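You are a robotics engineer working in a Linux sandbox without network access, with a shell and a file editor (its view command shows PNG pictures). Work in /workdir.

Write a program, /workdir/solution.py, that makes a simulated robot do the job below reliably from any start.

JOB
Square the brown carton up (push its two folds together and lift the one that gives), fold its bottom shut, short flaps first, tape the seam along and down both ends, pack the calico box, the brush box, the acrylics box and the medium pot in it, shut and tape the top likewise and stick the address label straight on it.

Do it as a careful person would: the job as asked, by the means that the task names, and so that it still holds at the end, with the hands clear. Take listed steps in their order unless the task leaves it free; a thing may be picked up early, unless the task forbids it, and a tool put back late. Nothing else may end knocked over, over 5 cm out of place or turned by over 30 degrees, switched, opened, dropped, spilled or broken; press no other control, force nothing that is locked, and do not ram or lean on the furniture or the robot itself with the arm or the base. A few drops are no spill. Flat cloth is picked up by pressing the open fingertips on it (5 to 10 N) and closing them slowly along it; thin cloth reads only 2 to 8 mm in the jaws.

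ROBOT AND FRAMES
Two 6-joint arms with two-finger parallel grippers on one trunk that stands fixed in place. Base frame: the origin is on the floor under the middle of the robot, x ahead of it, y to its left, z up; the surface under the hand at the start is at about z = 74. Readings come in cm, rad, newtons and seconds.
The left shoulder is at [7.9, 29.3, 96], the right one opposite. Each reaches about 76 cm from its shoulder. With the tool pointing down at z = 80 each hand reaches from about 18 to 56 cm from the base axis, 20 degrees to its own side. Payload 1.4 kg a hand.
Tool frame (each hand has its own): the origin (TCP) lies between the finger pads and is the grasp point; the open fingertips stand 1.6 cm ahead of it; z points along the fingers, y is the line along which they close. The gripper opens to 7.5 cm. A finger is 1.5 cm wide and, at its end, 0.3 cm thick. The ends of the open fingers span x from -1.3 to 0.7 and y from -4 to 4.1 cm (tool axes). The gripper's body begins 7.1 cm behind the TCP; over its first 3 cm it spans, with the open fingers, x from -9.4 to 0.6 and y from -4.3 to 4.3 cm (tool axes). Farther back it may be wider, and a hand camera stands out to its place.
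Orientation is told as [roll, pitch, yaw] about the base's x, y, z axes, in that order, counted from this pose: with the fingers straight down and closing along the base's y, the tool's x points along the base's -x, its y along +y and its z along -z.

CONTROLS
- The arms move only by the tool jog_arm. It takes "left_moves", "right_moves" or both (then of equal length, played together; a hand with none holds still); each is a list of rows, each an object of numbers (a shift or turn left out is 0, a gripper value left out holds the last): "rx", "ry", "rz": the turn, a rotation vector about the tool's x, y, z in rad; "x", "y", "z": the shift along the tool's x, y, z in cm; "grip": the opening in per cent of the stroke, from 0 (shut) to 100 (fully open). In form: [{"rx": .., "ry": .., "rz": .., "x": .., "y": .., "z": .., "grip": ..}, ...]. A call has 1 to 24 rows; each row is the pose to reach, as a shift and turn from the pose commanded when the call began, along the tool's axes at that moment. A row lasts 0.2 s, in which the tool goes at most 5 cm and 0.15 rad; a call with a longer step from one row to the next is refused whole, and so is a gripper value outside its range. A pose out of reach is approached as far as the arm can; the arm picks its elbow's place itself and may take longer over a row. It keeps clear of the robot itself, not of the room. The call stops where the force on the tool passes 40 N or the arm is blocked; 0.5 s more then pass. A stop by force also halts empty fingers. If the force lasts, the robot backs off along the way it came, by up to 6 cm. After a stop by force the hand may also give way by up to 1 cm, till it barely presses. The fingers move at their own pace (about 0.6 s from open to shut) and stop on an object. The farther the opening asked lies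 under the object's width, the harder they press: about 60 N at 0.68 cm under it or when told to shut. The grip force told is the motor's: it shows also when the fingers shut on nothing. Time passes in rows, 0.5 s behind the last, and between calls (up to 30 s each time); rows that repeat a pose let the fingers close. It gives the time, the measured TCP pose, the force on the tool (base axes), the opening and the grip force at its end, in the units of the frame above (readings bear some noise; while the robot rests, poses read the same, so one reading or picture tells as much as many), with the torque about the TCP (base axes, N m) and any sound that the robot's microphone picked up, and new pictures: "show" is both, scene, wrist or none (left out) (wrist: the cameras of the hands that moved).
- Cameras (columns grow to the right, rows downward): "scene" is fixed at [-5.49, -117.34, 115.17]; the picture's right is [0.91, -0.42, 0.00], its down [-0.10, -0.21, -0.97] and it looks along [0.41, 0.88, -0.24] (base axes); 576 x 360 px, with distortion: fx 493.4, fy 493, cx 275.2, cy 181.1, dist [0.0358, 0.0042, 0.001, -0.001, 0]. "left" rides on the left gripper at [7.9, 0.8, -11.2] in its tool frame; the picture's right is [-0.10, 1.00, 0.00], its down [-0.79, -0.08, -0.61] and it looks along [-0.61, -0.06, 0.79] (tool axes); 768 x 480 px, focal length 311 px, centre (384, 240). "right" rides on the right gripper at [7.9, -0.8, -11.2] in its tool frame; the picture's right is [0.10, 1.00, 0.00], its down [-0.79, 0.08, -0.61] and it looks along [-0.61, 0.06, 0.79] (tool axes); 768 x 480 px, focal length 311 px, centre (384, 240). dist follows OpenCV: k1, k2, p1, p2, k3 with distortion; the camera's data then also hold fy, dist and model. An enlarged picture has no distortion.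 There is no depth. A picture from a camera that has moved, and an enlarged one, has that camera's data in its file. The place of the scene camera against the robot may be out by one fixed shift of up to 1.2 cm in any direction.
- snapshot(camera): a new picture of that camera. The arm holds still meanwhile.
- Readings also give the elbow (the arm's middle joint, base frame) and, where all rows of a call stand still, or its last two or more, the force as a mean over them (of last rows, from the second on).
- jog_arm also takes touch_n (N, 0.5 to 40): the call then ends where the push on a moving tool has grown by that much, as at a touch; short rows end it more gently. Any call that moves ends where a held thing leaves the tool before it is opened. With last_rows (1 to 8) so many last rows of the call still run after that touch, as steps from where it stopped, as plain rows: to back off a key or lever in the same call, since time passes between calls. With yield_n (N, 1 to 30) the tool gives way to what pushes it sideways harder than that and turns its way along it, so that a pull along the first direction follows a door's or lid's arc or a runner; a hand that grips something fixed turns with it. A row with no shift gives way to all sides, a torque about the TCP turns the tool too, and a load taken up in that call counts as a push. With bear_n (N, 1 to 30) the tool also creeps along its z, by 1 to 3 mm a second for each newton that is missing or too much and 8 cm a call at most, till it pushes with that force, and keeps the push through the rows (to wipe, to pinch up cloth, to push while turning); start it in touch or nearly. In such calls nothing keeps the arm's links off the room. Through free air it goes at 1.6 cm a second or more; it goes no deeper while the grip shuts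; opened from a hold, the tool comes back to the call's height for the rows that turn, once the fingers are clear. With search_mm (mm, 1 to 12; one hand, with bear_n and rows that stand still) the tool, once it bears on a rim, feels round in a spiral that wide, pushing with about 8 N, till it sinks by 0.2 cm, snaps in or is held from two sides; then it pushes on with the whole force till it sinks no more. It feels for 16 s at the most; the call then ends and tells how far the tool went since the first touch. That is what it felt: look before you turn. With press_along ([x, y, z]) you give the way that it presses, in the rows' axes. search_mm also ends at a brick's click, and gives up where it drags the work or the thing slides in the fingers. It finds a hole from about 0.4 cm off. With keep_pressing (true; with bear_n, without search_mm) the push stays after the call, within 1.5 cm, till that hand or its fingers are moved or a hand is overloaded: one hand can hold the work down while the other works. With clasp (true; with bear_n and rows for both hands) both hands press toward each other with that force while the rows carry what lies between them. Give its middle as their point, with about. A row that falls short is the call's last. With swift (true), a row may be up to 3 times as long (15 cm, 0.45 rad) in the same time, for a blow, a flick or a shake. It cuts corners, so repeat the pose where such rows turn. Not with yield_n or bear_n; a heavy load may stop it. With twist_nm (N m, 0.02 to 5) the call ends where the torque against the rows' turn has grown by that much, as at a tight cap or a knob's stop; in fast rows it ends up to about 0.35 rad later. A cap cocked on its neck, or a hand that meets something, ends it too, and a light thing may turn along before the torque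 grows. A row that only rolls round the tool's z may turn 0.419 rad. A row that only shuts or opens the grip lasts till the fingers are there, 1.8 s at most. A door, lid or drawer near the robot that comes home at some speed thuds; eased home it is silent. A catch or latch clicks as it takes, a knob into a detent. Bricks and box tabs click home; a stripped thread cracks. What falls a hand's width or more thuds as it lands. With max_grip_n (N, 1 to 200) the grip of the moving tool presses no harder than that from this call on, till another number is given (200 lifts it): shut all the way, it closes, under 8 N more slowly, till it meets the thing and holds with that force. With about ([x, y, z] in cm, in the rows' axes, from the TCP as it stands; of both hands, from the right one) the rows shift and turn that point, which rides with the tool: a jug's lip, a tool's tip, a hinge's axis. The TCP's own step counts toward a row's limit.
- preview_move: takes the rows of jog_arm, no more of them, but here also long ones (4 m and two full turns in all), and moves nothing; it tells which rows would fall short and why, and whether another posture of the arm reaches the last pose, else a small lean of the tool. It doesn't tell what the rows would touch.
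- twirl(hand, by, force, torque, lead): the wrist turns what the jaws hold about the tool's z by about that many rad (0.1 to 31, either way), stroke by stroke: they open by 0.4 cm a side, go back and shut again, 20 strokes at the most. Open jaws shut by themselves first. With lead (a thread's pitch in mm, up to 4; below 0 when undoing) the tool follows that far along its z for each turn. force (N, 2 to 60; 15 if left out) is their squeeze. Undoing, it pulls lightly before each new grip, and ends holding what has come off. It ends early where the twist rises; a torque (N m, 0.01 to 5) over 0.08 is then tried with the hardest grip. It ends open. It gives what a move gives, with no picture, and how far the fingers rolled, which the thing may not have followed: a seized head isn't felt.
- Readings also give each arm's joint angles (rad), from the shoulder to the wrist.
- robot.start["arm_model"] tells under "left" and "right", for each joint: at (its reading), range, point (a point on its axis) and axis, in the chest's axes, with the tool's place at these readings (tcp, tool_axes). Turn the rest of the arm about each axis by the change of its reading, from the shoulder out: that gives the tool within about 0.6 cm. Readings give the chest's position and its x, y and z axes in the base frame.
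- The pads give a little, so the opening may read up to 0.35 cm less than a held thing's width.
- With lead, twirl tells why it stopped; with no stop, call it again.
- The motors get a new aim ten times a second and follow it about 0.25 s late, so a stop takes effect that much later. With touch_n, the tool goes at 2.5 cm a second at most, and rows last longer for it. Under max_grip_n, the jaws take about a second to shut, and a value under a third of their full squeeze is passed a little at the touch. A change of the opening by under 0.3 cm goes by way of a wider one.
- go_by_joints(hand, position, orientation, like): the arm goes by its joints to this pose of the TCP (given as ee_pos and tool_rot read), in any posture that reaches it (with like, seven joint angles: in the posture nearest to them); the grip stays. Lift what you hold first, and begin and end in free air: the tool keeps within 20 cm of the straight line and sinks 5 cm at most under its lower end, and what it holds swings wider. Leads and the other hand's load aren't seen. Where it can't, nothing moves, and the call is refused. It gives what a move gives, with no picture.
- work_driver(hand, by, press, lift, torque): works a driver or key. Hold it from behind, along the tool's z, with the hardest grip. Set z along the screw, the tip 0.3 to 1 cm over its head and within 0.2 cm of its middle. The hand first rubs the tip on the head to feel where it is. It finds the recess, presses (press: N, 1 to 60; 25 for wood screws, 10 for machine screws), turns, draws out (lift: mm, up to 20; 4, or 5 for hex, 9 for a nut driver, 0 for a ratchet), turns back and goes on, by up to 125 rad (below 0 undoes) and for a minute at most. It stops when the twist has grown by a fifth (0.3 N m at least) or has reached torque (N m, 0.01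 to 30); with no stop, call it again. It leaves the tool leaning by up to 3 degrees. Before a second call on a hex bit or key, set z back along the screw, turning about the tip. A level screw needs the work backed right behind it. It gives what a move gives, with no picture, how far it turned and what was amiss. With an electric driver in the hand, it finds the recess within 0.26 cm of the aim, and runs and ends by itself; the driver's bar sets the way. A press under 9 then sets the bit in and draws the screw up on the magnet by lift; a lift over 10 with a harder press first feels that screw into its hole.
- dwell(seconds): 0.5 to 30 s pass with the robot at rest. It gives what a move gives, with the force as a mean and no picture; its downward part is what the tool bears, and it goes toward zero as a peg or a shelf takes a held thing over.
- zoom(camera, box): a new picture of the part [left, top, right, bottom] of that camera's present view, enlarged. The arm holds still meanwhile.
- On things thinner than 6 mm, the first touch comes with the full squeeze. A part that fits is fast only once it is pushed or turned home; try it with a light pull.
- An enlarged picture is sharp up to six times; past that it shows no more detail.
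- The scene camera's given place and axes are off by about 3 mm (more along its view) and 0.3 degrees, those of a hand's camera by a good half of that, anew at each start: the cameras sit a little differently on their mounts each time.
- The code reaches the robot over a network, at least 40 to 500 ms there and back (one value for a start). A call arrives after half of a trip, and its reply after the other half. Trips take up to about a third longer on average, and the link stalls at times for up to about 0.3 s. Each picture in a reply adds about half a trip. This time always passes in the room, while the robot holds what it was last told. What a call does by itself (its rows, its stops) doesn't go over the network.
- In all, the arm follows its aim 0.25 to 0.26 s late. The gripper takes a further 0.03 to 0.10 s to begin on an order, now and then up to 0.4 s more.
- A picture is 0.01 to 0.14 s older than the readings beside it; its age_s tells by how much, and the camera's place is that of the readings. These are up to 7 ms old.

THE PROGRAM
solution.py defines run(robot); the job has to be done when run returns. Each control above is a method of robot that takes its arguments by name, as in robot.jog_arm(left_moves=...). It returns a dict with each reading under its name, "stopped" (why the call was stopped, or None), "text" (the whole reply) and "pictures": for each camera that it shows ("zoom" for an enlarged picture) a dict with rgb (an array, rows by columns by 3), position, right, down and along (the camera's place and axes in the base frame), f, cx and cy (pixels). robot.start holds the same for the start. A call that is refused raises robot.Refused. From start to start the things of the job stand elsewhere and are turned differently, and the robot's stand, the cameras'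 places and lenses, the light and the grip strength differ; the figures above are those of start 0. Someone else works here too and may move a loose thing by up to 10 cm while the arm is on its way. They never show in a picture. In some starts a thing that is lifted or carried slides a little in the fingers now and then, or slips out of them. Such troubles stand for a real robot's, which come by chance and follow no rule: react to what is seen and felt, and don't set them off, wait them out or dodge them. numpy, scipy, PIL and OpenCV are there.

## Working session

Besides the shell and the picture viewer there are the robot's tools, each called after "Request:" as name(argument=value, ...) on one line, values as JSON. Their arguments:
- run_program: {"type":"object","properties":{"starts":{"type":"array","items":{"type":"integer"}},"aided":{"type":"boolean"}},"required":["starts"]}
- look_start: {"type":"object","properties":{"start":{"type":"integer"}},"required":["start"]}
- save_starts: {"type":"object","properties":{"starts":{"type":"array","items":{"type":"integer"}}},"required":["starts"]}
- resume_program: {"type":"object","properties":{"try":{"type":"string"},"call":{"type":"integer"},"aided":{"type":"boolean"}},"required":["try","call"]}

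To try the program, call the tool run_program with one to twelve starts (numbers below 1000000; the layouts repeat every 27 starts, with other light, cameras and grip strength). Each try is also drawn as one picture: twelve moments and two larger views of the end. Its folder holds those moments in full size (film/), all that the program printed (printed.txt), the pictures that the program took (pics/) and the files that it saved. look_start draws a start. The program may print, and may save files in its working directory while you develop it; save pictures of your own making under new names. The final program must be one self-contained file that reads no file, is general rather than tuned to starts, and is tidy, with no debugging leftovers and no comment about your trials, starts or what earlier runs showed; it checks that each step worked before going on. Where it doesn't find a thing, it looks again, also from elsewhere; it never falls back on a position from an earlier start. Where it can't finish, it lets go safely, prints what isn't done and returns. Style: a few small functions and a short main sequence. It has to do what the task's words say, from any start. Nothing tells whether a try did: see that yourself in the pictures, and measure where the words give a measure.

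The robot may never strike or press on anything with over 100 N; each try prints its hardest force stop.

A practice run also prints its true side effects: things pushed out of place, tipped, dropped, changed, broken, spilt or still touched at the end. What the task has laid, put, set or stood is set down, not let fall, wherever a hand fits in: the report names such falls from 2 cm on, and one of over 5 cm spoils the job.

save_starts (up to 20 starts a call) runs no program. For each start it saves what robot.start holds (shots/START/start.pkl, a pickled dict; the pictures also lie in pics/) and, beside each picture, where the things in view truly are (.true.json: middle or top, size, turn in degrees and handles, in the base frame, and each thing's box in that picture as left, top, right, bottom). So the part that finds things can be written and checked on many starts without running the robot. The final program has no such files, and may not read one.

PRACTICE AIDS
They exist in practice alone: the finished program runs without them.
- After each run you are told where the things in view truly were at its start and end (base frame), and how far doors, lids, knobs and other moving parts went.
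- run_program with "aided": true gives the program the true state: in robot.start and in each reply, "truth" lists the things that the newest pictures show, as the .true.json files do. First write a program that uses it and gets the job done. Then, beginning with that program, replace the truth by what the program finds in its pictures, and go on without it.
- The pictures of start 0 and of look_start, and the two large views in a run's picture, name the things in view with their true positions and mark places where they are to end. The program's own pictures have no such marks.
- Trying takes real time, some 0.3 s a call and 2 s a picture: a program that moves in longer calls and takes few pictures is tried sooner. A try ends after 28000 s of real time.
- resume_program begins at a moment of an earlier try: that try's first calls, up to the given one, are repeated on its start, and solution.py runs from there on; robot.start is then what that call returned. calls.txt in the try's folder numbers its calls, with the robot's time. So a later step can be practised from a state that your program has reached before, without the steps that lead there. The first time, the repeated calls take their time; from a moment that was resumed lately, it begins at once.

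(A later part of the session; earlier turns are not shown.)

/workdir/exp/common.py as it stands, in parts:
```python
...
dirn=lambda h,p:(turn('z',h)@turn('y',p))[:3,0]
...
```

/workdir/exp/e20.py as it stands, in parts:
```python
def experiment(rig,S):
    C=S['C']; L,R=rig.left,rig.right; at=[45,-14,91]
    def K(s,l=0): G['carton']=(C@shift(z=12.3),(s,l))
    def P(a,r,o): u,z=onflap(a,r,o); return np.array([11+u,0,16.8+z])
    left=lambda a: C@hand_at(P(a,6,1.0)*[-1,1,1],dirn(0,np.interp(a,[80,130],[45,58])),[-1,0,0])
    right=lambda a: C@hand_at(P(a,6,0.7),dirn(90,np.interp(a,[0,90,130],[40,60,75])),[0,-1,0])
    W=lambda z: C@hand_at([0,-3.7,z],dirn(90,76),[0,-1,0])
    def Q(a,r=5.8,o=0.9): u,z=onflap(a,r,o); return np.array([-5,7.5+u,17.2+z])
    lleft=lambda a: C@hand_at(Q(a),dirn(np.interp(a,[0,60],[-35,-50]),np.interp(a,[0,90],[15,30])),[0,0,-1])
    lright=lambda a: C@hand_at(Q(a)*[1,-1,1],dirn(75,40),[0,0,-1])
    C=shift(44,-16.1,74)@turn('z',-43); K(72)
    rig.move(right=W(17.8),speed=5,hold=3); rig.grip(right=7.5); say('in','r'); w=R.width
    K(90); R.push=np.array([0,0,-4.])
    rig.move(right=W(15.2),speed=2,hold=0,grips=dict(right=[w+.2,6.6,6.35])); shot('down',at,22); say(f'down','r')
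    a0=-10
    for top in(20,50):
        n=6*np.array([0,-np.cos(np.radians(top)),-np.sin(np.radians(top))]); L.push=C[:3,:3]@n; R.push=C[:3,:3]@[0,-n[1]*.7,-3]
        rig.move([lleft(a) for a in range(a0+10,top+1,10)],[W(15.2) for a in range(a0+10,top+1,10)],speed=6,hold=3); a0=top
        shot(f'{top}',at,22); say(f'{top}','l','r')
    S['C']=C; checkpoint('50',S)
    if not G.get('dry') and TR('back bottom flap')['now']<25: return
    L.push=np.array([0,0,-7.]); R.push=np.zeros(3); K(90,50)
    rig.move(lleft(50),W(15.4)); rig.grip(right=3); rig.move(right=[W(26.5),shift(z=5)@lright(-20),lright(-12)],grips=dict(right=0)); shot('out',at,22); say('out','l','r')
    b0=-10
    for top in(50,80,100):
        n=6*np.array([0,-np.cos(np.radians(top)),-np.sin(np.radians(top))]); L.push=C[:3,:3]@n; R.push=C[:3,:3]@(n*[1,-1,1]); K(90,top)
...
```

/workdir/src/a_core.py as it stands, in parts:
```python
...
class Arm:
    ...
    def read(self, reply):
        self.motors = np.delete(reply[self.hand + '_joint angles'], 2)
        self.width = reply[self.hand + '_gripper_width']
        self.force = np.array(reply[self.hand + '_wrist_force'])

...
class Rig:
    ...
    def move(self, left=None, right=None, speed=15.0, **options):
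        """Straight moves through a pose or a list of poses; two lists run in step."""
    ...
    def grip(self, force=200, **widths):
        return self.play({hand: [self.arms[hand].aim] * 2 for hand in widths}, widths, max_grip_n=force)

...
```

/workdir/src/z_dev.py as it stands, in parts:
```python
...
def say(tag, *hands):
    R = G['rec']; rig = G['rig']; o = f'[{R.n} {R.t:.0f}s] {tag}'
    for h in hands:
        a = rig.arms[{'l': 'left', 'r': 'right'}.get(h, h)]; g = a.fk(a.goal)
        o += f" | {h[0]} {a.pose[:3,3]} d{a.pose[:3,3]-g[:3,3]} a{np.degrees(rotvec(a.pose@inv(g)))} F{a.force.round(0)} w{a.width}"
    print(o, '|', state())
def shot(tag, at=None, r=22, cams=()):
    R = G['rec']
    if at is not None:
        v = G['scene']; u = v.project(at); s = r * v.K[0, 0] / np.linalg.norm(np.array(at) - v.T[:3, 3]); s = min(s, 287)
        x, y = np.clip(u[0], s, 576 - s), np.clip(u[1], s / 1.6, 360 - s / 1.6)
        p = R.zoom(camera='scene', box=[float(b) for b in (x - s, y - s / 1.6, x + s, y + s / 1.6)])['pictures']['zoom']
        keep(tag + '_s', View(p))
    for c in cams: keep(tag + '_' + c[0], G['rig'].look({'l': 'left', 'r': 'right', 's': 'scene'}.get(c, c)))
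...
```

Request:
resume_program(try="028_start22", call=87, aided=true)

```text
start 22: the program ran to its end; ended at 176 s after 8 calls; force stops 0; side effects: kit carton back bottom is still touched; kit carton left bottom is still touched; kit carton right bottom is still touched; picture: runs/029_start22/film.png
truly, at the start (base frame, cm): brown carton middle [47.9, -12.0, 74.2], turned -74.0 degrees; calico box middle [40.2, 4.0, 75.8], turned 16.0 degrees; brown carton inside top [43.8, -13.2, 81.8], turned -74.0 degrees; brush box middle [38.2, 10.7, 75.0], turned 16.0 degrees; acrylics box middle [27.9, 18.3, 75.7], turned -150.0 degrees; medium pot middle [46.8, 27.6, 75.9], turned 43.0 degrees; address label middle [56.1, 14.8, 81.5], turned -74.0 degrees; brown carton left bottom flap middle [39.0, -10.9, 74.8], turned to 0.0 degrees (shut 90.0, open 0.0); brown carton front bottom flap middle [39.6, -14.4, 74.2], turned to 0.0 degrees (shut 90.0, open 0.0); brown carton left wall middle [46.9, -8.7, 74.8], turned to 2.0 degrees (shut 90.0, open 0.0); brown carton back bottom flap middle [43.7, -28.8, 75.1], turned to 0.0 degrees (shut 90.0, open 0.0); label feeder middle [59.8, 15.8, 77.7], turned -74.0 degrees; brown carton left top flap middle [54.8, -6.4, 74.8], turned to 0.0 degrees (shut 90.0, open 0.0); brown carton right bottom flap middle [45.1, -32.1, 74.4], turned to -0.0 degrees (shut 90.0, open 0.0); brown carton back wall middle [52.0, -26.4, 75.1], turned to 178.0 degrees (shut 90.0, open 0.0); brown carton front top flap middle [56.2, -9.7, 74.2], turned to 0.0 degrees (shut 90.0, open 0.0)
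truly, at the end (base frame, cm): brown carton middle [38.4, -22.1, 86.4], turned -43.0 degrees; acrylics box middle [27.9, 18.3, 75.7], turned -150.0 degrees; address label middle [56.1, 14.8, 81.5], turned -74.0 degrees; brown carton front bottom flap middle [38.3, -22.2, 95.0], turned to -1.4 degrees (shut 90.0, open 0.0); brown carton back bottom flap middle [48.5, -11.2, 95.0], turned to 7.9 degrees (shut 90.0, open 0.0); brown carton right bottom flap middle [49.2, -21.8, 92.4], turned to 65.4 degrees (shut 90.0, open 0.0); brown carton left bottom flap middle [38.2, -11.3, 91.8], turned to 74.9 degrees (shut 90.0, open 0.0); brown carton back wall middle [48.8, -10.8, 86.4], turned to 89.4 degrees (shut 90.0, open 0.0); brown carton left wall middle [35.5, -8.8, 86.4], turned to 90.6 degrees (shut 90.0, open 0.0); brown carton right wall middle [51.8, -24.2, 86.4], turned to 90.6 degrees (shut 90.0, open 0.0); brown carton front top flap middle [38.6, -21.9, 77.7], turned to 5.0 degrees (shut 90.0, open 0.0); brown carton right top flap middle [51.7, -24.2, 78.1], turned to -0.0 degrees (shut 90.0, open 0.0); brown carton left top flap middle [35.5, -8.8, 78.1], turned to -0.0 degrees (shut 90.0, open 0.0); label feeder middle [59.8, 15.8, 77.7], turned -74.0 degrees; carton leaflet middle [82.1, -12.1, 87.3], turned -74.0 degrees; red tape gun middle [62.5, -49.0, 76.9], turned 26.0 degrees
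truly, parts that move: brown carton left bottom flap turns from 90 (shut) to 0 (open) degrees: 0 at the start, 0 to 121.7 on the way, 74.9 at the end; brown carton front bottom flap turns from 90 (shut) to 0 (open) degrees: 0 at the start, -1.6 to 0 on the way, -1.4 at the end; brown carton left wall turns from 90 (shut) to 0 (open) degrees: 2 at the start, 2 to 92 on the way, 90.6 at the end; brown carton back bottom flap turns from 90 (shut) to 0 (open) degrees: 0 at the start, -1.5 to 7.9 on the way, 7.9 at the end; brown carton left top flap turns from 90 (shut) to 0 (open) degrees: 0 at the start, 0 to 0 on the way, -0 at the end; brown carton right bottom flap turns from 90 (shut) to 0 (open) degrees: -0 at the start, -0 to 115.3 on the way, 65.4 at the end; brown carton back wall turns from 90 (shut) to 0 (open) degrees: 178 at the start, 88 to 178 on the way, 89.4 at the end; brown carton front top flap turns from 90 (shut) to 0 (open) degrees: 0 at the start, -0.2 to 5 on the way, 5 at the end
```

```bash
cd /workdir && ./show 5 320
```

```text
04:29:52
## runs/029_start22
[89 167s] in | r [ 41.  -19.2  94. ] d[0.  0.1 0.7] a[-0.1 -1.5 -1.2] F[-1.  1.  4.] w7.42 | C[39.0, -21.8, 86.4] y-43 t90 W 92 88 92 B l68 r62 f-1 b-1 T l-0? r-0 f0 b2?
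[91 170s] down | r [ 40.7 -19.5  91.8] d[-0.3 -0.2  1.1] a[-1.4 -0.5 -1.2] F[-1.  2. 16.] w6.3 | C[38.8, -21.7, 86.4] y-43 t90 W 91 89 91 B l74 r66 f-1 b-1 T l-0? r-0 f1 b2?
[93 174s] 20 | l [45.1 -5.3 95.9] d[ 0.6  1.1 -1.3] a[1.8 0.3 1. ] F[2. 7. 1.] w0.0 | r [ 40.9 -19.4  91.8] d[-0.1 -0.1  1.1] a[-1.8 -1.4 -0. ] F[-8. -4. 15.] w6.3 | C[38.9, -21.6, 86.4] y-43 t90 W 91 89 91 B l75 r66 f-1 b8 T l-0? r-0 f-0 b2?
[95 176s] 50 | l [45.4 -6.4 94.9] d[ 2.6  2.  -1.1] a[ 2.5 -2.9  3.8] F[4. 9. 3.] w0.0 | r [ 40.4 -20.   91.8] d[-0.6 -0.7  1.1] a[-3.2 -0.3 -0.1] F[-6. -4. 15.] w6.3 | C[38.4, -22.1, 86.4] y-43 t90 W 91 89 91 B l75 r65 f-1 b8 T l-0 r-0 f5 b2?
== checkpoint 50 at call 95, 176 s, real 12
end 95 calls 176 s real 12 cpu 1
```

View /workdir/tmp/a.png

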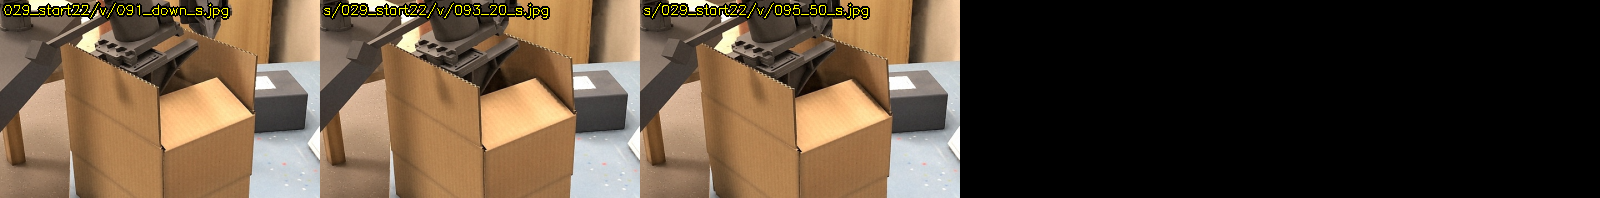

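```bash
cd /workdir && python3 - <<'E'
s=open('exp/e20.py').read()
s=s.replace("rig.grip(right=7.5); say","rig.grip(6,right=7.5); say").replace("R.push=np.array([0,0,-4.])","R.push=np.array([0,0,-6.])").replace("speed=2,hold=0,grips=dict(right=[w+.2,6.6,6.35])","speed=3,hold=4")
open('exp/e20.py','w').write(s)
E
./mk exp/e20.py runs/028_start22/ck_w.pkl x
```

```text
04:30:11
```

Request:
resume_program(try="028_start22", call=87, aided=true)

```text
start 22: the program ran to its end; ended at 175 s after 8 calls; force stops 0; side effects: kit carton back bottom is still touched; kit carton left bottom is still touched; kit carton right bottom is still touched; picture: runs/030_start22/film.png
truly, at the start (base frame, cm): brown carton middle [47.9, -12.0, 74.2], turned -74.0 degrees; calico box middle [40.2, 4.0, 75.8], turned 16.0 degrees; brown carton inside top [43.8, -13.2, 81.8], turned -74.0 degrees; brush box middle [38.2, 10.7, 75.0], turned 16.0 degrees; acrylics box middle [27.9, 18.3, 75.7], turned -150.0 degrees; medium pot middle [46.8, 27.6, 75.9], turned 43.0 degrees; address label middle [56.1, 14.8, 81.5], turned -74.0 degrees; brown carton left bottom flap middle [39.0, -10.9, 74.8], turned to 0.0 degrees (shut 90.0, open 0.0); brown carton front bottom flap middle [39.6, -14.4, 74.2], turned to 0.0 degrees (shut 90.0, open 0.0); brown carton left wall middle [46.9, -8.7, 74.8], turned to 2.0 degrees (shut 90.0, open 0.0); brown carton back bottom flap middle [43.7, -28.8, 75.1], turned to 0.0 degrees (shut 90.0, open 0.0); label feeder middle [59.8, 15.8, 77.7], turned -74.0 degrees; brown carton left top flap middle [54.8, -6.4, 74.8], turned to 0.0 degrees (shut 90.0, open 0.0); brown carton right bottom flap middle [45.1, -32.1,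 74.4], turned to -0.0 degrees (shut 90.0, open 0.0); brown carton back wall middle [52.0, -26.4, 75.1], turned to 178.0 degrees (shut 90.0, open 0.0); brown carton front top flap middle [56.2, -9.7, 74.2], turned to 0.0 degrees (shut 90.0, open 0.0)
truly, at the end (base frame, cm): brown carton middle [38.9, -21.9, 86.4], turned -43.0 degrees; acrylics box middle [27.9, 18.3, 75.7], turned -150.0 degrees; address label middle [56.1, 14.8, 81.5], turned -74.0 degrees; brown carton front bottom flap middle [38.8, -22.0, 95.0], turned to -1.4 degrees (shut 90.0, open 0.0); brown carton back bottom flap middle [48.8, -10.9, 95.0], turned to 8.0 degrees (shut 90.0, open 0.0); brown carton right bottom flap middle [49.7, -21.5, 92.3], turned to 66.3 degrees (shut 90.0, open 0.0); brown carton left bottom flap middle [38.6, -11.1, 91.8], turned to 74.6 degrees (shut 90.0, open 0.0); brown carton back wall middle [49.2, -10.6, 86.4], turned to 89.4 degrees (shut 90.0, open 0.0); brown carton left wall middle [35.9, -8.6, 86.4], turned to 90.5 degrees (shut 90.0, open 0.0); brown carton right wall middle [52.3, -23.8, 86.4], turned to 90.5 degrees (shut 90.0, open 0.0); brown carton front top flap middle [39.0, -21.8, 77.8], turned to 2.1 degrees (shut 90.0, open 0.0); brown carton back top flap middle [49.4, -10.4, 77.8], turned to -3.3 degrees (shut 90.0, open 0.0); brown carton right top flap middle [52.2, -23.9, 78.1], turned to -0.0 degrees (shut 90.0, open 0.0); brown carton left top flap middle [35.9, -8.6, 78.1], turned to -0.0 degrees (shut 90.0, open 0.0); label feeder middle [59.8, 15.8, 77.7], turned -74.0 degrees; carton leaflet middle [82.1, -12.1, 87.3], turned -74.0 degrees
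truly, parts that move: brown carton left bottom flap turns from 90 (shut) to 0 (open) degrees: 0 at the start, 0 to 75 on the way, 74.6 at the end; brown carton front bottom flap turns from 90 (shut) to 0 (open) degrees: 0 at the start, -1.4 to 0 on the way, -1.4 at the end; brown carton left wall turns from 90 (shut) to 0 (open) degrees: 2 at the start, 2 to 92 on the way, 90.5 at the end; brown carton back bottom flap turns from 90 (shut) to 0 (open) degrees: 0 at the start, -1.5 to 8 on the way, 8 at the end; brown carton left top flap turns from 90 (shut) to 0 (open) degrees: 0 at the start, 0 to 0 on the way, -0 at the end; brown carton right bottom flap turns from 90 (shut) to 0 (open) degrees: -0 at the start, -0 to 68.2 on the way, 66.3 at the end; brown carton back wall turns from 90 (shut) to 0 (open) degrees: 178 at the start, 88 to 178 on the way, 89.4 at the end; brown carton front top flap turns from 90 (shut) to 0 (open) degrees: 0 at the start, -2.8 to 2.1 on the way, 2.1 at the end
```

```bash
cd /workdir && ./show 5 320
```

```text
04:30:53
## runs/030_start22
[89 167s] in | r [ 41.  -19.3  94. ] d[-0.   0.   0.7] a[-0.1 -1.4 -1.2] F[-1.  1.  4.] w7.42 | C[39.0, -21.8, 86.4] y-43 t90 W 92 88 92 B l68 r62 f-1 b-1 T l-0? r-0 f0 b1
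[91 170s] down | r [ 41.1 -19.2  92.9] d[0.1 0.1 2.2] a[-1.2 -2.8 -0.9] F[-3.  2. 22.] w6.9 | C[39.1, -21.6, 86.4] y-43 t90 W 91 89 91 B l75 r68 f-1 b-1 T l-0? r-0 f-1 b2
[93 173s] 20 | l [45.6 -5.2 95.9] d[ 1.2  1.2 -1.3] a[ 2.3 -1.   1.8] F[ 4.  7. -0.] w0.0 | r [ 41.5 -19.   93. ] d[0.5 0.3 2.3] a[-1.3 -4.   1.9] F[-8. -3. 21.] w7.0 | C[39.3, -21.5, 86.4] y-43 t90 W 91 89 91 B l74 r66 f-1 b7 T l-0? r-0 f-3 b2
[95 175s] 50 | l [45.8 -6.2 95. ] d[ 3.   2.2 -1. ] a[ 2.6 -3.7  4.7] F[5. 9. 3.] w0.0 | r [ 41.1 -19.5  93.1] d[ 0.1 -0.2  2.4] a[-2.5 -3.2  2.1] F[-8. -3. 21.] w7.0 | C[38.9, -21.9, 86.4] y-43 t90 W 90 89 90 B l75 r66 f-1 b8 T l-0? r-0 f2 b-3
== checkpoint 50 at call 95, 175 s, real 12
end 95 calls 175 s real 12 cpu 1
```

View /workdir/tmp/a.png

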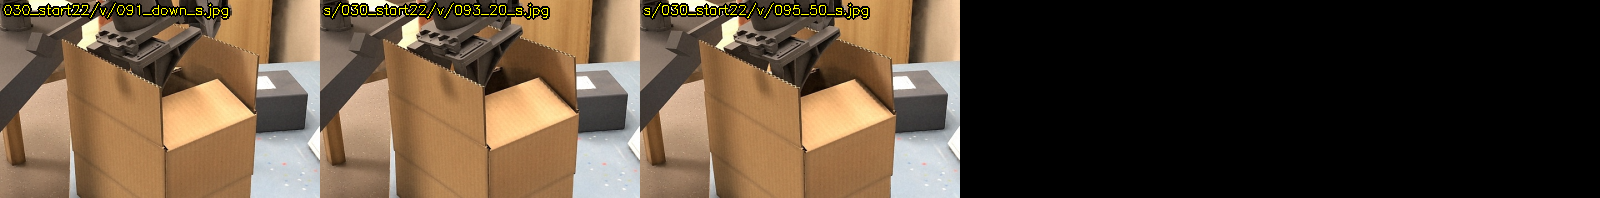

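```bash
cd /workdir && python3 - <<'E'
s=open('exp/e20.py').read()
s=s.replace("rig.grip(6,right=7.5); say","rig.grip(right=7.1); say").replace("    a0=-10\n","    for w in(6.75,6.4,6.05):\n        rig.grip(right=w); shot(f'w',cams='r'); say(f'w{w}','r')\n    a0=-10\n")
open('exp/e20.py','w').write(s)
E
./mk exp/e20.py runs/028_start22/ck_w.pkl x
```

```text
04:31:13
```

Request:
resume_program(try="028_start22", call=87, aided=true)

```text
start 22: the program ran to its end; ended at 179 s after 14 calls; force stops 0; side effects: kit carton back bottom is still touched; kit carton left bottom is still touched; kit carton right bottom is still touched; picture: runs/031_start22/film.png
truly, at the start (base frame, cm): brown carton middle [47.9, -12.0, 74.2], turned -74.0 degrees; calico box middle [40.2, 4.0, 75.8], turned 16.0 degrees; brown carton inside top [43.8, -13.2, 81.8], turned -74.0 degrees; brush box middle [38.2, 10.7, 75.0], turned 16.0 degrees; acrylics box middle [27.9, 18.3, 75.7], turned -150.0 degrees; medium pot middle [46.8, 27.6, 75.9], turned 43.0 degrees; address label middle [56.1, 14.8, 81.5], turned -74.0 degrees; brown carton left bottom flap middle [39.0, -10.9, 74.8], turned to 0.0 degrees (shut 90.0, open 0.0); brown carton front bottom flap middle [39.6, -14.4, 74.2], turned to 0.0 degrees (shut 90.0, open 0.0); brown carton left wall middle [46.9, -8.7, 74.8], turned to 2.0 degrees (shut 90.0, open 0.0); brown carton back bottom flap middle [43.7, -28.8, 75.1], turned to 0.0 degrees (shut 90.0, open 0.0); label feeder middle [59.8, 15.8, 77.7], turned -74.0 degrees; brown carton left top flap middle [54.8, -6.4, 74.8], turned to 0.0 degrees (shut 90.0, open 0.0); brown carton right bottom flap middle [45.1, -32.1, 74.4], turned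 to -0.0 degrees (shut 90.0, open 0.0); brown carton back wall middle [52.0, -26.4, 75.1], turned to 178.0 degrees (shut 90.0, open 0.0); brown carton front top flap middle [56.2, -9.7, 74.2], turned to 0.0 degrees (shut 90.0, open 0.0)
truly, at the end (base frame, cm): brown carton middle [37.8, -23.1, 86.3], turned -41.0 degrees; address label middle [56.1, 14.8, 81.5], turned -74.0 degrees; brown carton back bottom flap middle [47.2, -12.3, 95.2], turned to 13.0 degrees (shut 90.0, open 0.0); brown carton front bottom flap middle [37.6, -23.3, 95.0], turned to -1.4 degrees (shut 90.0, open 0.0); brown carton right bottom flap middle [48.4, -22.3, 90.3], turned to 99.9 degrees (shut 90.0, open 0.0); brown carton left bottom flap middle [37.3, -12.4, 90.2], turned to 100.7 degrees (shut 90.0, open 0.0); brown carton back wall middle [47.9, -11.5, 86.7], turned to 89.9 degrees (shut 90.0, open 0.0); brown carton front top flap middle [38.2, -22.6, 77.7], turned to 6.2 degrees (shut 90.0, open 0.0); brown carton right wall middle [51.3, -24.7, 86.5], turned to 90.1 degrees (shut 90.0, open 0.0); brown carton left wall middle [34.5, -9.9, 86.5], turned to 90.1 degrees (shut 90.0, open 0.0); brown carton right top flap middle [51.4, -24.5, 78.3], turned to -0.0 degrees (shut 90.0, open 0.0); brown carton left top flap middle [34.6, -9.8, 78.3], turned to -0.0 degrees (shut 90.0, open 0.0); brown carton back top flap middle [48.0, -11.4, 78.1], turned to 0.9 degrees (shut 90.0, open 0.0); label feeder middle [59.8, 15.8, 77.7], turned -74.0 degrees; red tape gun middle [62.5, -49.0, 76.9], turned 26.0 degrees; carton leaflet middle [82.1, -12.1, 87.3], turned -74.0 degrees
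truly, parts that move: brown carton left bottom flap turns from 90 (shut) to 0 (open) degrees: 0 at the start, 0 to 112.2 on the way, 100.7 at the end; brown carton front bottom flap turns from 90 (shut) to 0 (open) degrees: 0 at the start, -1.4 to 0 on the way, -1.4 at the end; brown carton left wall turns from 90 (shut) to 0 (open) degrees: 2 at the start, 2 to 92 on the way, 90.1 at the end; brown carton back bottom flap turns from 90 (shut) to 0 (open) degrees: 0 at the start, -1.5 to 13 on the way, 13 at the end; brown carton left top flap turns from 90 (shut) to 0 (open) degrees: 0 at the start, 0 to 0 on the way, -0 at the end; brown carton right bottom flap turns from 90 (shut) to 0 (open) degrees: -0 at the start, -0 to 105.2 on the way, 99.9 at the end; brown carton back wall turns from 90 (shut) to 0 (open) degrees: 178 at the start, 88 to 178 on the way, 89.9 at the end; brown carton front top flap turns from 90 (shut) to 0 (open) degrees: 0 at the start, -0.2 to 6.2 on the way, 6.2 at the end
```

```bash
cd /workdir && ./show 5 320
```

```text
04:31:55
## runs/031_start22
[89 167s] in | r [ 40.9 -19.2  93.5] d[-0.1  0.1  0.2] a[-0.2 -0.7 -1.4] F[-1.  1.  6.] w7.0 | C[38.9, -21.8, 86.4] y-43 t90 W 92 88 92 B l72 r67 f-1 b-1 T l-0? r-0 f1 b1
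[91 170s] down | r [ 41.  -19.3  92. ] d[-0.1  0.   1.3] a[-0.8 -1.1 -1.1] F[-2.  1. 19.] w6.37 | C[38.9, -21.8, 86.4] y-43 t90 W 91 89 91 B l82 r77 f-1 b-1 T l-0 r-0 f0 b1?
[93 171s] w6.75 | r [ 40.6 -19.4  88.7] d[-0.4 -0.1 -1.9] a[-2.   1.6 -0.8] F[-0. -0.  1.] w6.7 | C[38.4, -22.1, 86.9] y-43 t90 W 91 89 91 B l112 r105 f-1 b-1 T l-0 r-0 f0 b1
[95 172s] w6.4 | r [ 40.6 -19.4  88.7] d[-0.4 -0.1 -1.9] a[-1.9  1.6 -1.1] F[ 0.  1. -1.] w6.27 | C[38.4, -22.1, 86.6] y-43 t90 W 91 89 91 B l107 r102 f-1 b-1 T l-0 r-0 f0 b1
[97 174s] w6.05 | r [ 40.6 -19.6  88.7] d[-0.4 -0.3 -1.9] a[-2.   1.7 -1. ] F[-0.  1.  1.] w5.91 | C[38.4, -22.1, 86.4] y-43 t90 W 91 89 91 B l102 r99 f-1 b-1 T l-0 r-0 f0 b1
[99 177s] 20 | l [44.  -6.5 96.5] d[-0.5 -0.1 -0.7] a[ 0.3  0.1 -1.7] F[2. 6. 2.] w0.0 | r [ 40.3 -19.8  88.7] d[-0.7 -0.5 -2. ] a[-2.7  2.3  0.6] F[-3. -4.  1.] w5.91 | C[38.4, -22.4, 86.4] y-40 t86 W 91 89 91 B l102 r102 f-1 b8 T l-0 r-0 f-0 b1
[101 179s] 50 | l [44.  -7.5 95.8] d[ 1.1  0.9 -0.2] a[ 0.4 -1.9  0.9] F[3. 7. 5.] w0.0 | r [ 40.  -20.5  88.7] d[-1.  -1.2 -2. ] a[-4.3  3.1  0.4] F[-2. -4.  1.] w5.91 | C[37.8, -23.1, 86.3] y-41 t89 W 90 90 90 B l101 r100 f-1 b13 T l-0 r-0 f6 b1
== checkpoint 50 at call 101, 179 s, real 15
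end 101 calls 179 s real 15 cpu 1
```

View /workdir/tmp/a.png

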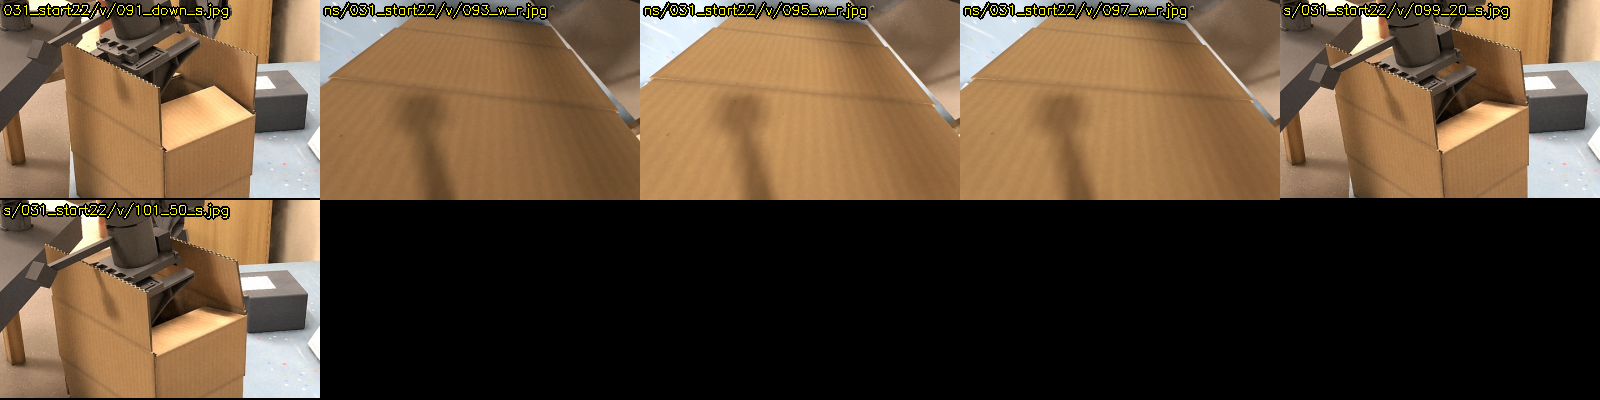

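```bash
cd /workdir && python3 - <<'E'
s=open('exp/e20.py').read()
s=s.replace("[0,-3.7,z],dirn(90,76)","[0,-1.2,z],dirn(90,60)")
s=s.replace("    for w in(6.75,6.4,6.05):\n        rig.grip(right=w); shot(f'w',cams='r'); say(f'w{w}','r')\n","    rig.grip(right=6.6); say('snap','r'); R.push=np.zeros(3); rig.move(right=W(14.9),speed=4); shot('w',at,22); say('w','r')\n")
s=s.replace("[W(15.2) for","[W(14.9) for").replace("-n[1]*.7,-3]","-n[1]*.8,-1]").replace("rig.move(right=W(17.8),speed=5,hold=3)","rig.move(right=[W(21.5),W(17.8)],speed=6,hold=3)")
open('exp/e20.py','w').write(s)
E
./mk exp/e20.py runs/028_start22/ck_w.pkl x
```

```text
04:32:44
```

Request:
resume_program(try="028_start22", call=87, aided=true)

```text
start 22: the program ran to its end; ended at 178 s after 11 calls; force stops 0; side effects: kit carton back bottom is still touched; kit carton left bottom is still touched; kit carton right bottom is still touched; picture: runs/032_start22/film.png
truly, at the start (base frame, cm): brown carton middle [47.9, -12.0, 74.2], turned -74.0 degrees; calico box middle [40.2, 4.0, 75.8], turned 16.0 degrees; brown carton inside top [43.8, -13.2, 81.8], turned -74.0 degrees; brush box middle [38.2, 10.7, 75.0], turned 16.0 degrees; acrylics box middle [27.9, 18.3, 75.7], turned -150.0 degrees; medium pot middle [46.8, 27.6, 75.9], turned 43.0 degrees; address label middle [56.1, 14.8, 81.5], turned -74.0 degrees; brown carton left bottom flap middle [39.0, -10.9, 74.8], turned to 0.0 degrees (shut 90.0, open 0.0); brown carton front bottom flap middle [39.6, -14.4, 74.2], turned to 0.0 degrees (shut 90.0, open 0.0); brown carton left wall middle [46.9, -8.7, 74.8], turned to 2.0 degrees (shut 90.0, open 0.0); brown carton back bottom flap middle [43.7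, -28.8, 75.1], turned to 0.0 degrees (shut 90.0, open 0.0); label feeder middle [59.8, 15.8, 77.7], turned -74.0 degrees; brown carton left top flap middle [54.8, -6.4, 74.8], turned to 0.0 degrees (shut 90.0, open 0.0); brown carton right bottom flap middle [45.1, -32.1, 74.4], turned to -0.0 degrees (shut 90.0, open 0.0); brown carton back wall middle [52.0, -26.4, 75.1], turned to 178.0 degrees (shut 90.0, open 0.0); brown carton front top flap middle [56.2, -9.7, 74.2], turned to 0.0 degrees (shut 90.0, open 0.0)
truly, at the end (base frame, cm): brown carton middle [39.7, -21.7, 86.4], turned -39.0 degrees; address label middle [56.1, 14.8, 81.5], turned -74.0 degrees; brown carton back bottom flap middle [49.0, -10.2, 95.0], turned to 7.8 degrees (shut 90.0, open 0.0); brown carton front bottom flap middle [39.6, -21.8, 95.0], turned to -1.4 degrees (shut 90.0, open 0.0); brown carton right bottom flap middle [50.4, -20.7, 92.3], turned to 67.2 degrees (shut 90.0, open 0.0); brown carton left bottom flap middle [38.7, -11.0, 92.0], turned to 72.5 degrees (shut 90.0, open 0.0); brown carton back wall middle [49.3, -9.8, 86.4], turned to 89.7 degrees (shut 90.0, open 0.0); brown carton right wall middle [53.2, -22.9, 86.4], turned to 90.3 degrees (shut 90.0, open 0.0); brown carton left wall middle [35.9, -8.7, 86.4], turned to 90.3 degrees (shut 90.0, open 0.0); brown carton front top flap middle [39.8, -21.6, 77.8], turned to 2.1 degrees (shut 90.0, open 0.0); brown carton back top flap middle [49.5, -9.7, 77.8], turned to -2.5 degrees (shut 90.0, open 0.0); brown carton right top flap middle [53.2, -22.9, 78.1], turned to -0.0 degrees (shut 90.0, open 0.0); brown carton left top flap middle [35.9, -8.7, 78.1], turned to -0.0 degrees (shut 90.0, open 0.0); label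 feeder middle [59.8, 15.8, 77.7], turned -74.0 degrees; carton leaflet middle [82.1, -12.1, 87.3], turned -74.0 degrees; red tape gun middle [62.5, -49.0, 76.9], turned 26.0 degrees
truly, parts that move: brown carton left bottom flap turns from 90 (shut) to 0 (open) degrees: 0 at the start, 0 to 73.4 on the way, 72.5 at the end; brown carton front bottom flap turns from 90 (shut) to 0 (open) degrees: 0 at the start, -1.4 to 0 on the way, -1.4 at the end; brown carton left wall turns from 90 (shut) to 0 (open) degrees: 2 at the start, 2 to 92 on the way, 90.3 at the end; brown carton back bottom flap turns from 90 (shut) to 0 (open) degrees: 0 at the start, -1.5 to 7.8 on the way, 7.8 at the end; brown carton left top flap turns from 90 (shut) to 0 (open) degrees: 0 at the start, 0 to 0 on the way, -0 at the end; brown carton right bottom flap turns from 90 (shut) to 0 (open) degrees: -0 at the start, -0 to 68.2 on the way, 67.2 at the end; brown carton back wall turns from 90 (shut) to 0 (open) degrees: 178 at the start, 88 to 178 on the way, 89.7 at the end; brown carton front top flap turns from 90 (shut) to 0 (open) degrees: 0 at the start, -6.2 to 2.1 on the way, 2.1 at the end
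```

```bash
cd /workdir && ./show 5 320
```

```text
04:33:22
## runs/032_start22
[89 168s] in | r [ 42.8 -17.5  93.3] d[0.3 0.3 0.3] a[ 1.  -1.2 -0.1] F[-1.  1.  4.] w7.1 | C[39.2, -21.6, 86.4] y-43 t90 W 92 88 92 B l67 r62 f-1 b-2 T l-0? r-0 f-1 b2
[91 170s] down | r [ 43.3 -16.8  92.6] d[0.8 1.  2.1] a[ 3.6 -2.8 -0.5] F[-4.  1. 18.] w6.7 | C[39.6, -21.1, 86.4] y-43 t90 W 92 88 92 B l71 r66 f-1 b-1 T l-0? r-0 f-6 b8
[92 172s] snap | r [ 43.3 -16.8  92.1] d[0.8 1.  1.7] a[ 3.7 -2.7 -0.8] F[-4.  0. 17.] w6.24 | C[39.5, -21.3, 86.4] y-43 t90 W 92 88 92 B l73 r68 f-1 b-1 T l-0? r-0 f-2 b2
[94 173s] w | r [ 43.3 -16.6  92.2] d[0.9 1.1 2.1] a[ 4.1 -2.8 -1. ] F[-4.  0. 14.] w6.3 | C[39.7, -21.1, 86.4] y-43 t90 W 92 88 92 B l73 r67 f-1 b-1 T l-0? r-0 f-4 b4
[96 176s] 20 | l [45.6 -5.2 95.7] d[ 1.2  1.2 -1.5] a[ 2.3 -0.8  2.2] F[3. 8. 0.] w0.0 | r [ 43.7 -16.6  92.3] d[1.3 1.1 2.1] a[ 4.4 -3.7 -0.5] F[-8. -4. 11.] w6.37 | C[40.0, -21.4, 86.4] y-39 t90 W 90 90 90 B l72 r67 f-1 b8 T l-0? r-0 f-1 b1
[98 178s] 50 | l [45.9 -5.9 94.8] d[ 3.1  2.5 -1.1] a[ 2.8 -3.5  5.4] F[ 5. 11.  4.] w0.0 | r [ 43.4 -16.9  92.2] d[1.  0.8 2.1] a[ 4.  -3.  -0.8] F[-7. -4. 15.] w6.34 | C[39.7, -21.7, 86.4] y-39 t90 W 90 90 90 B l72 r67 f-1 b8 T l-0? r-0 f2 b-2
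== checkpoint 50 at call 98, 178 s, real 12
end 98 calls 178 s real 12 cpu 1
```

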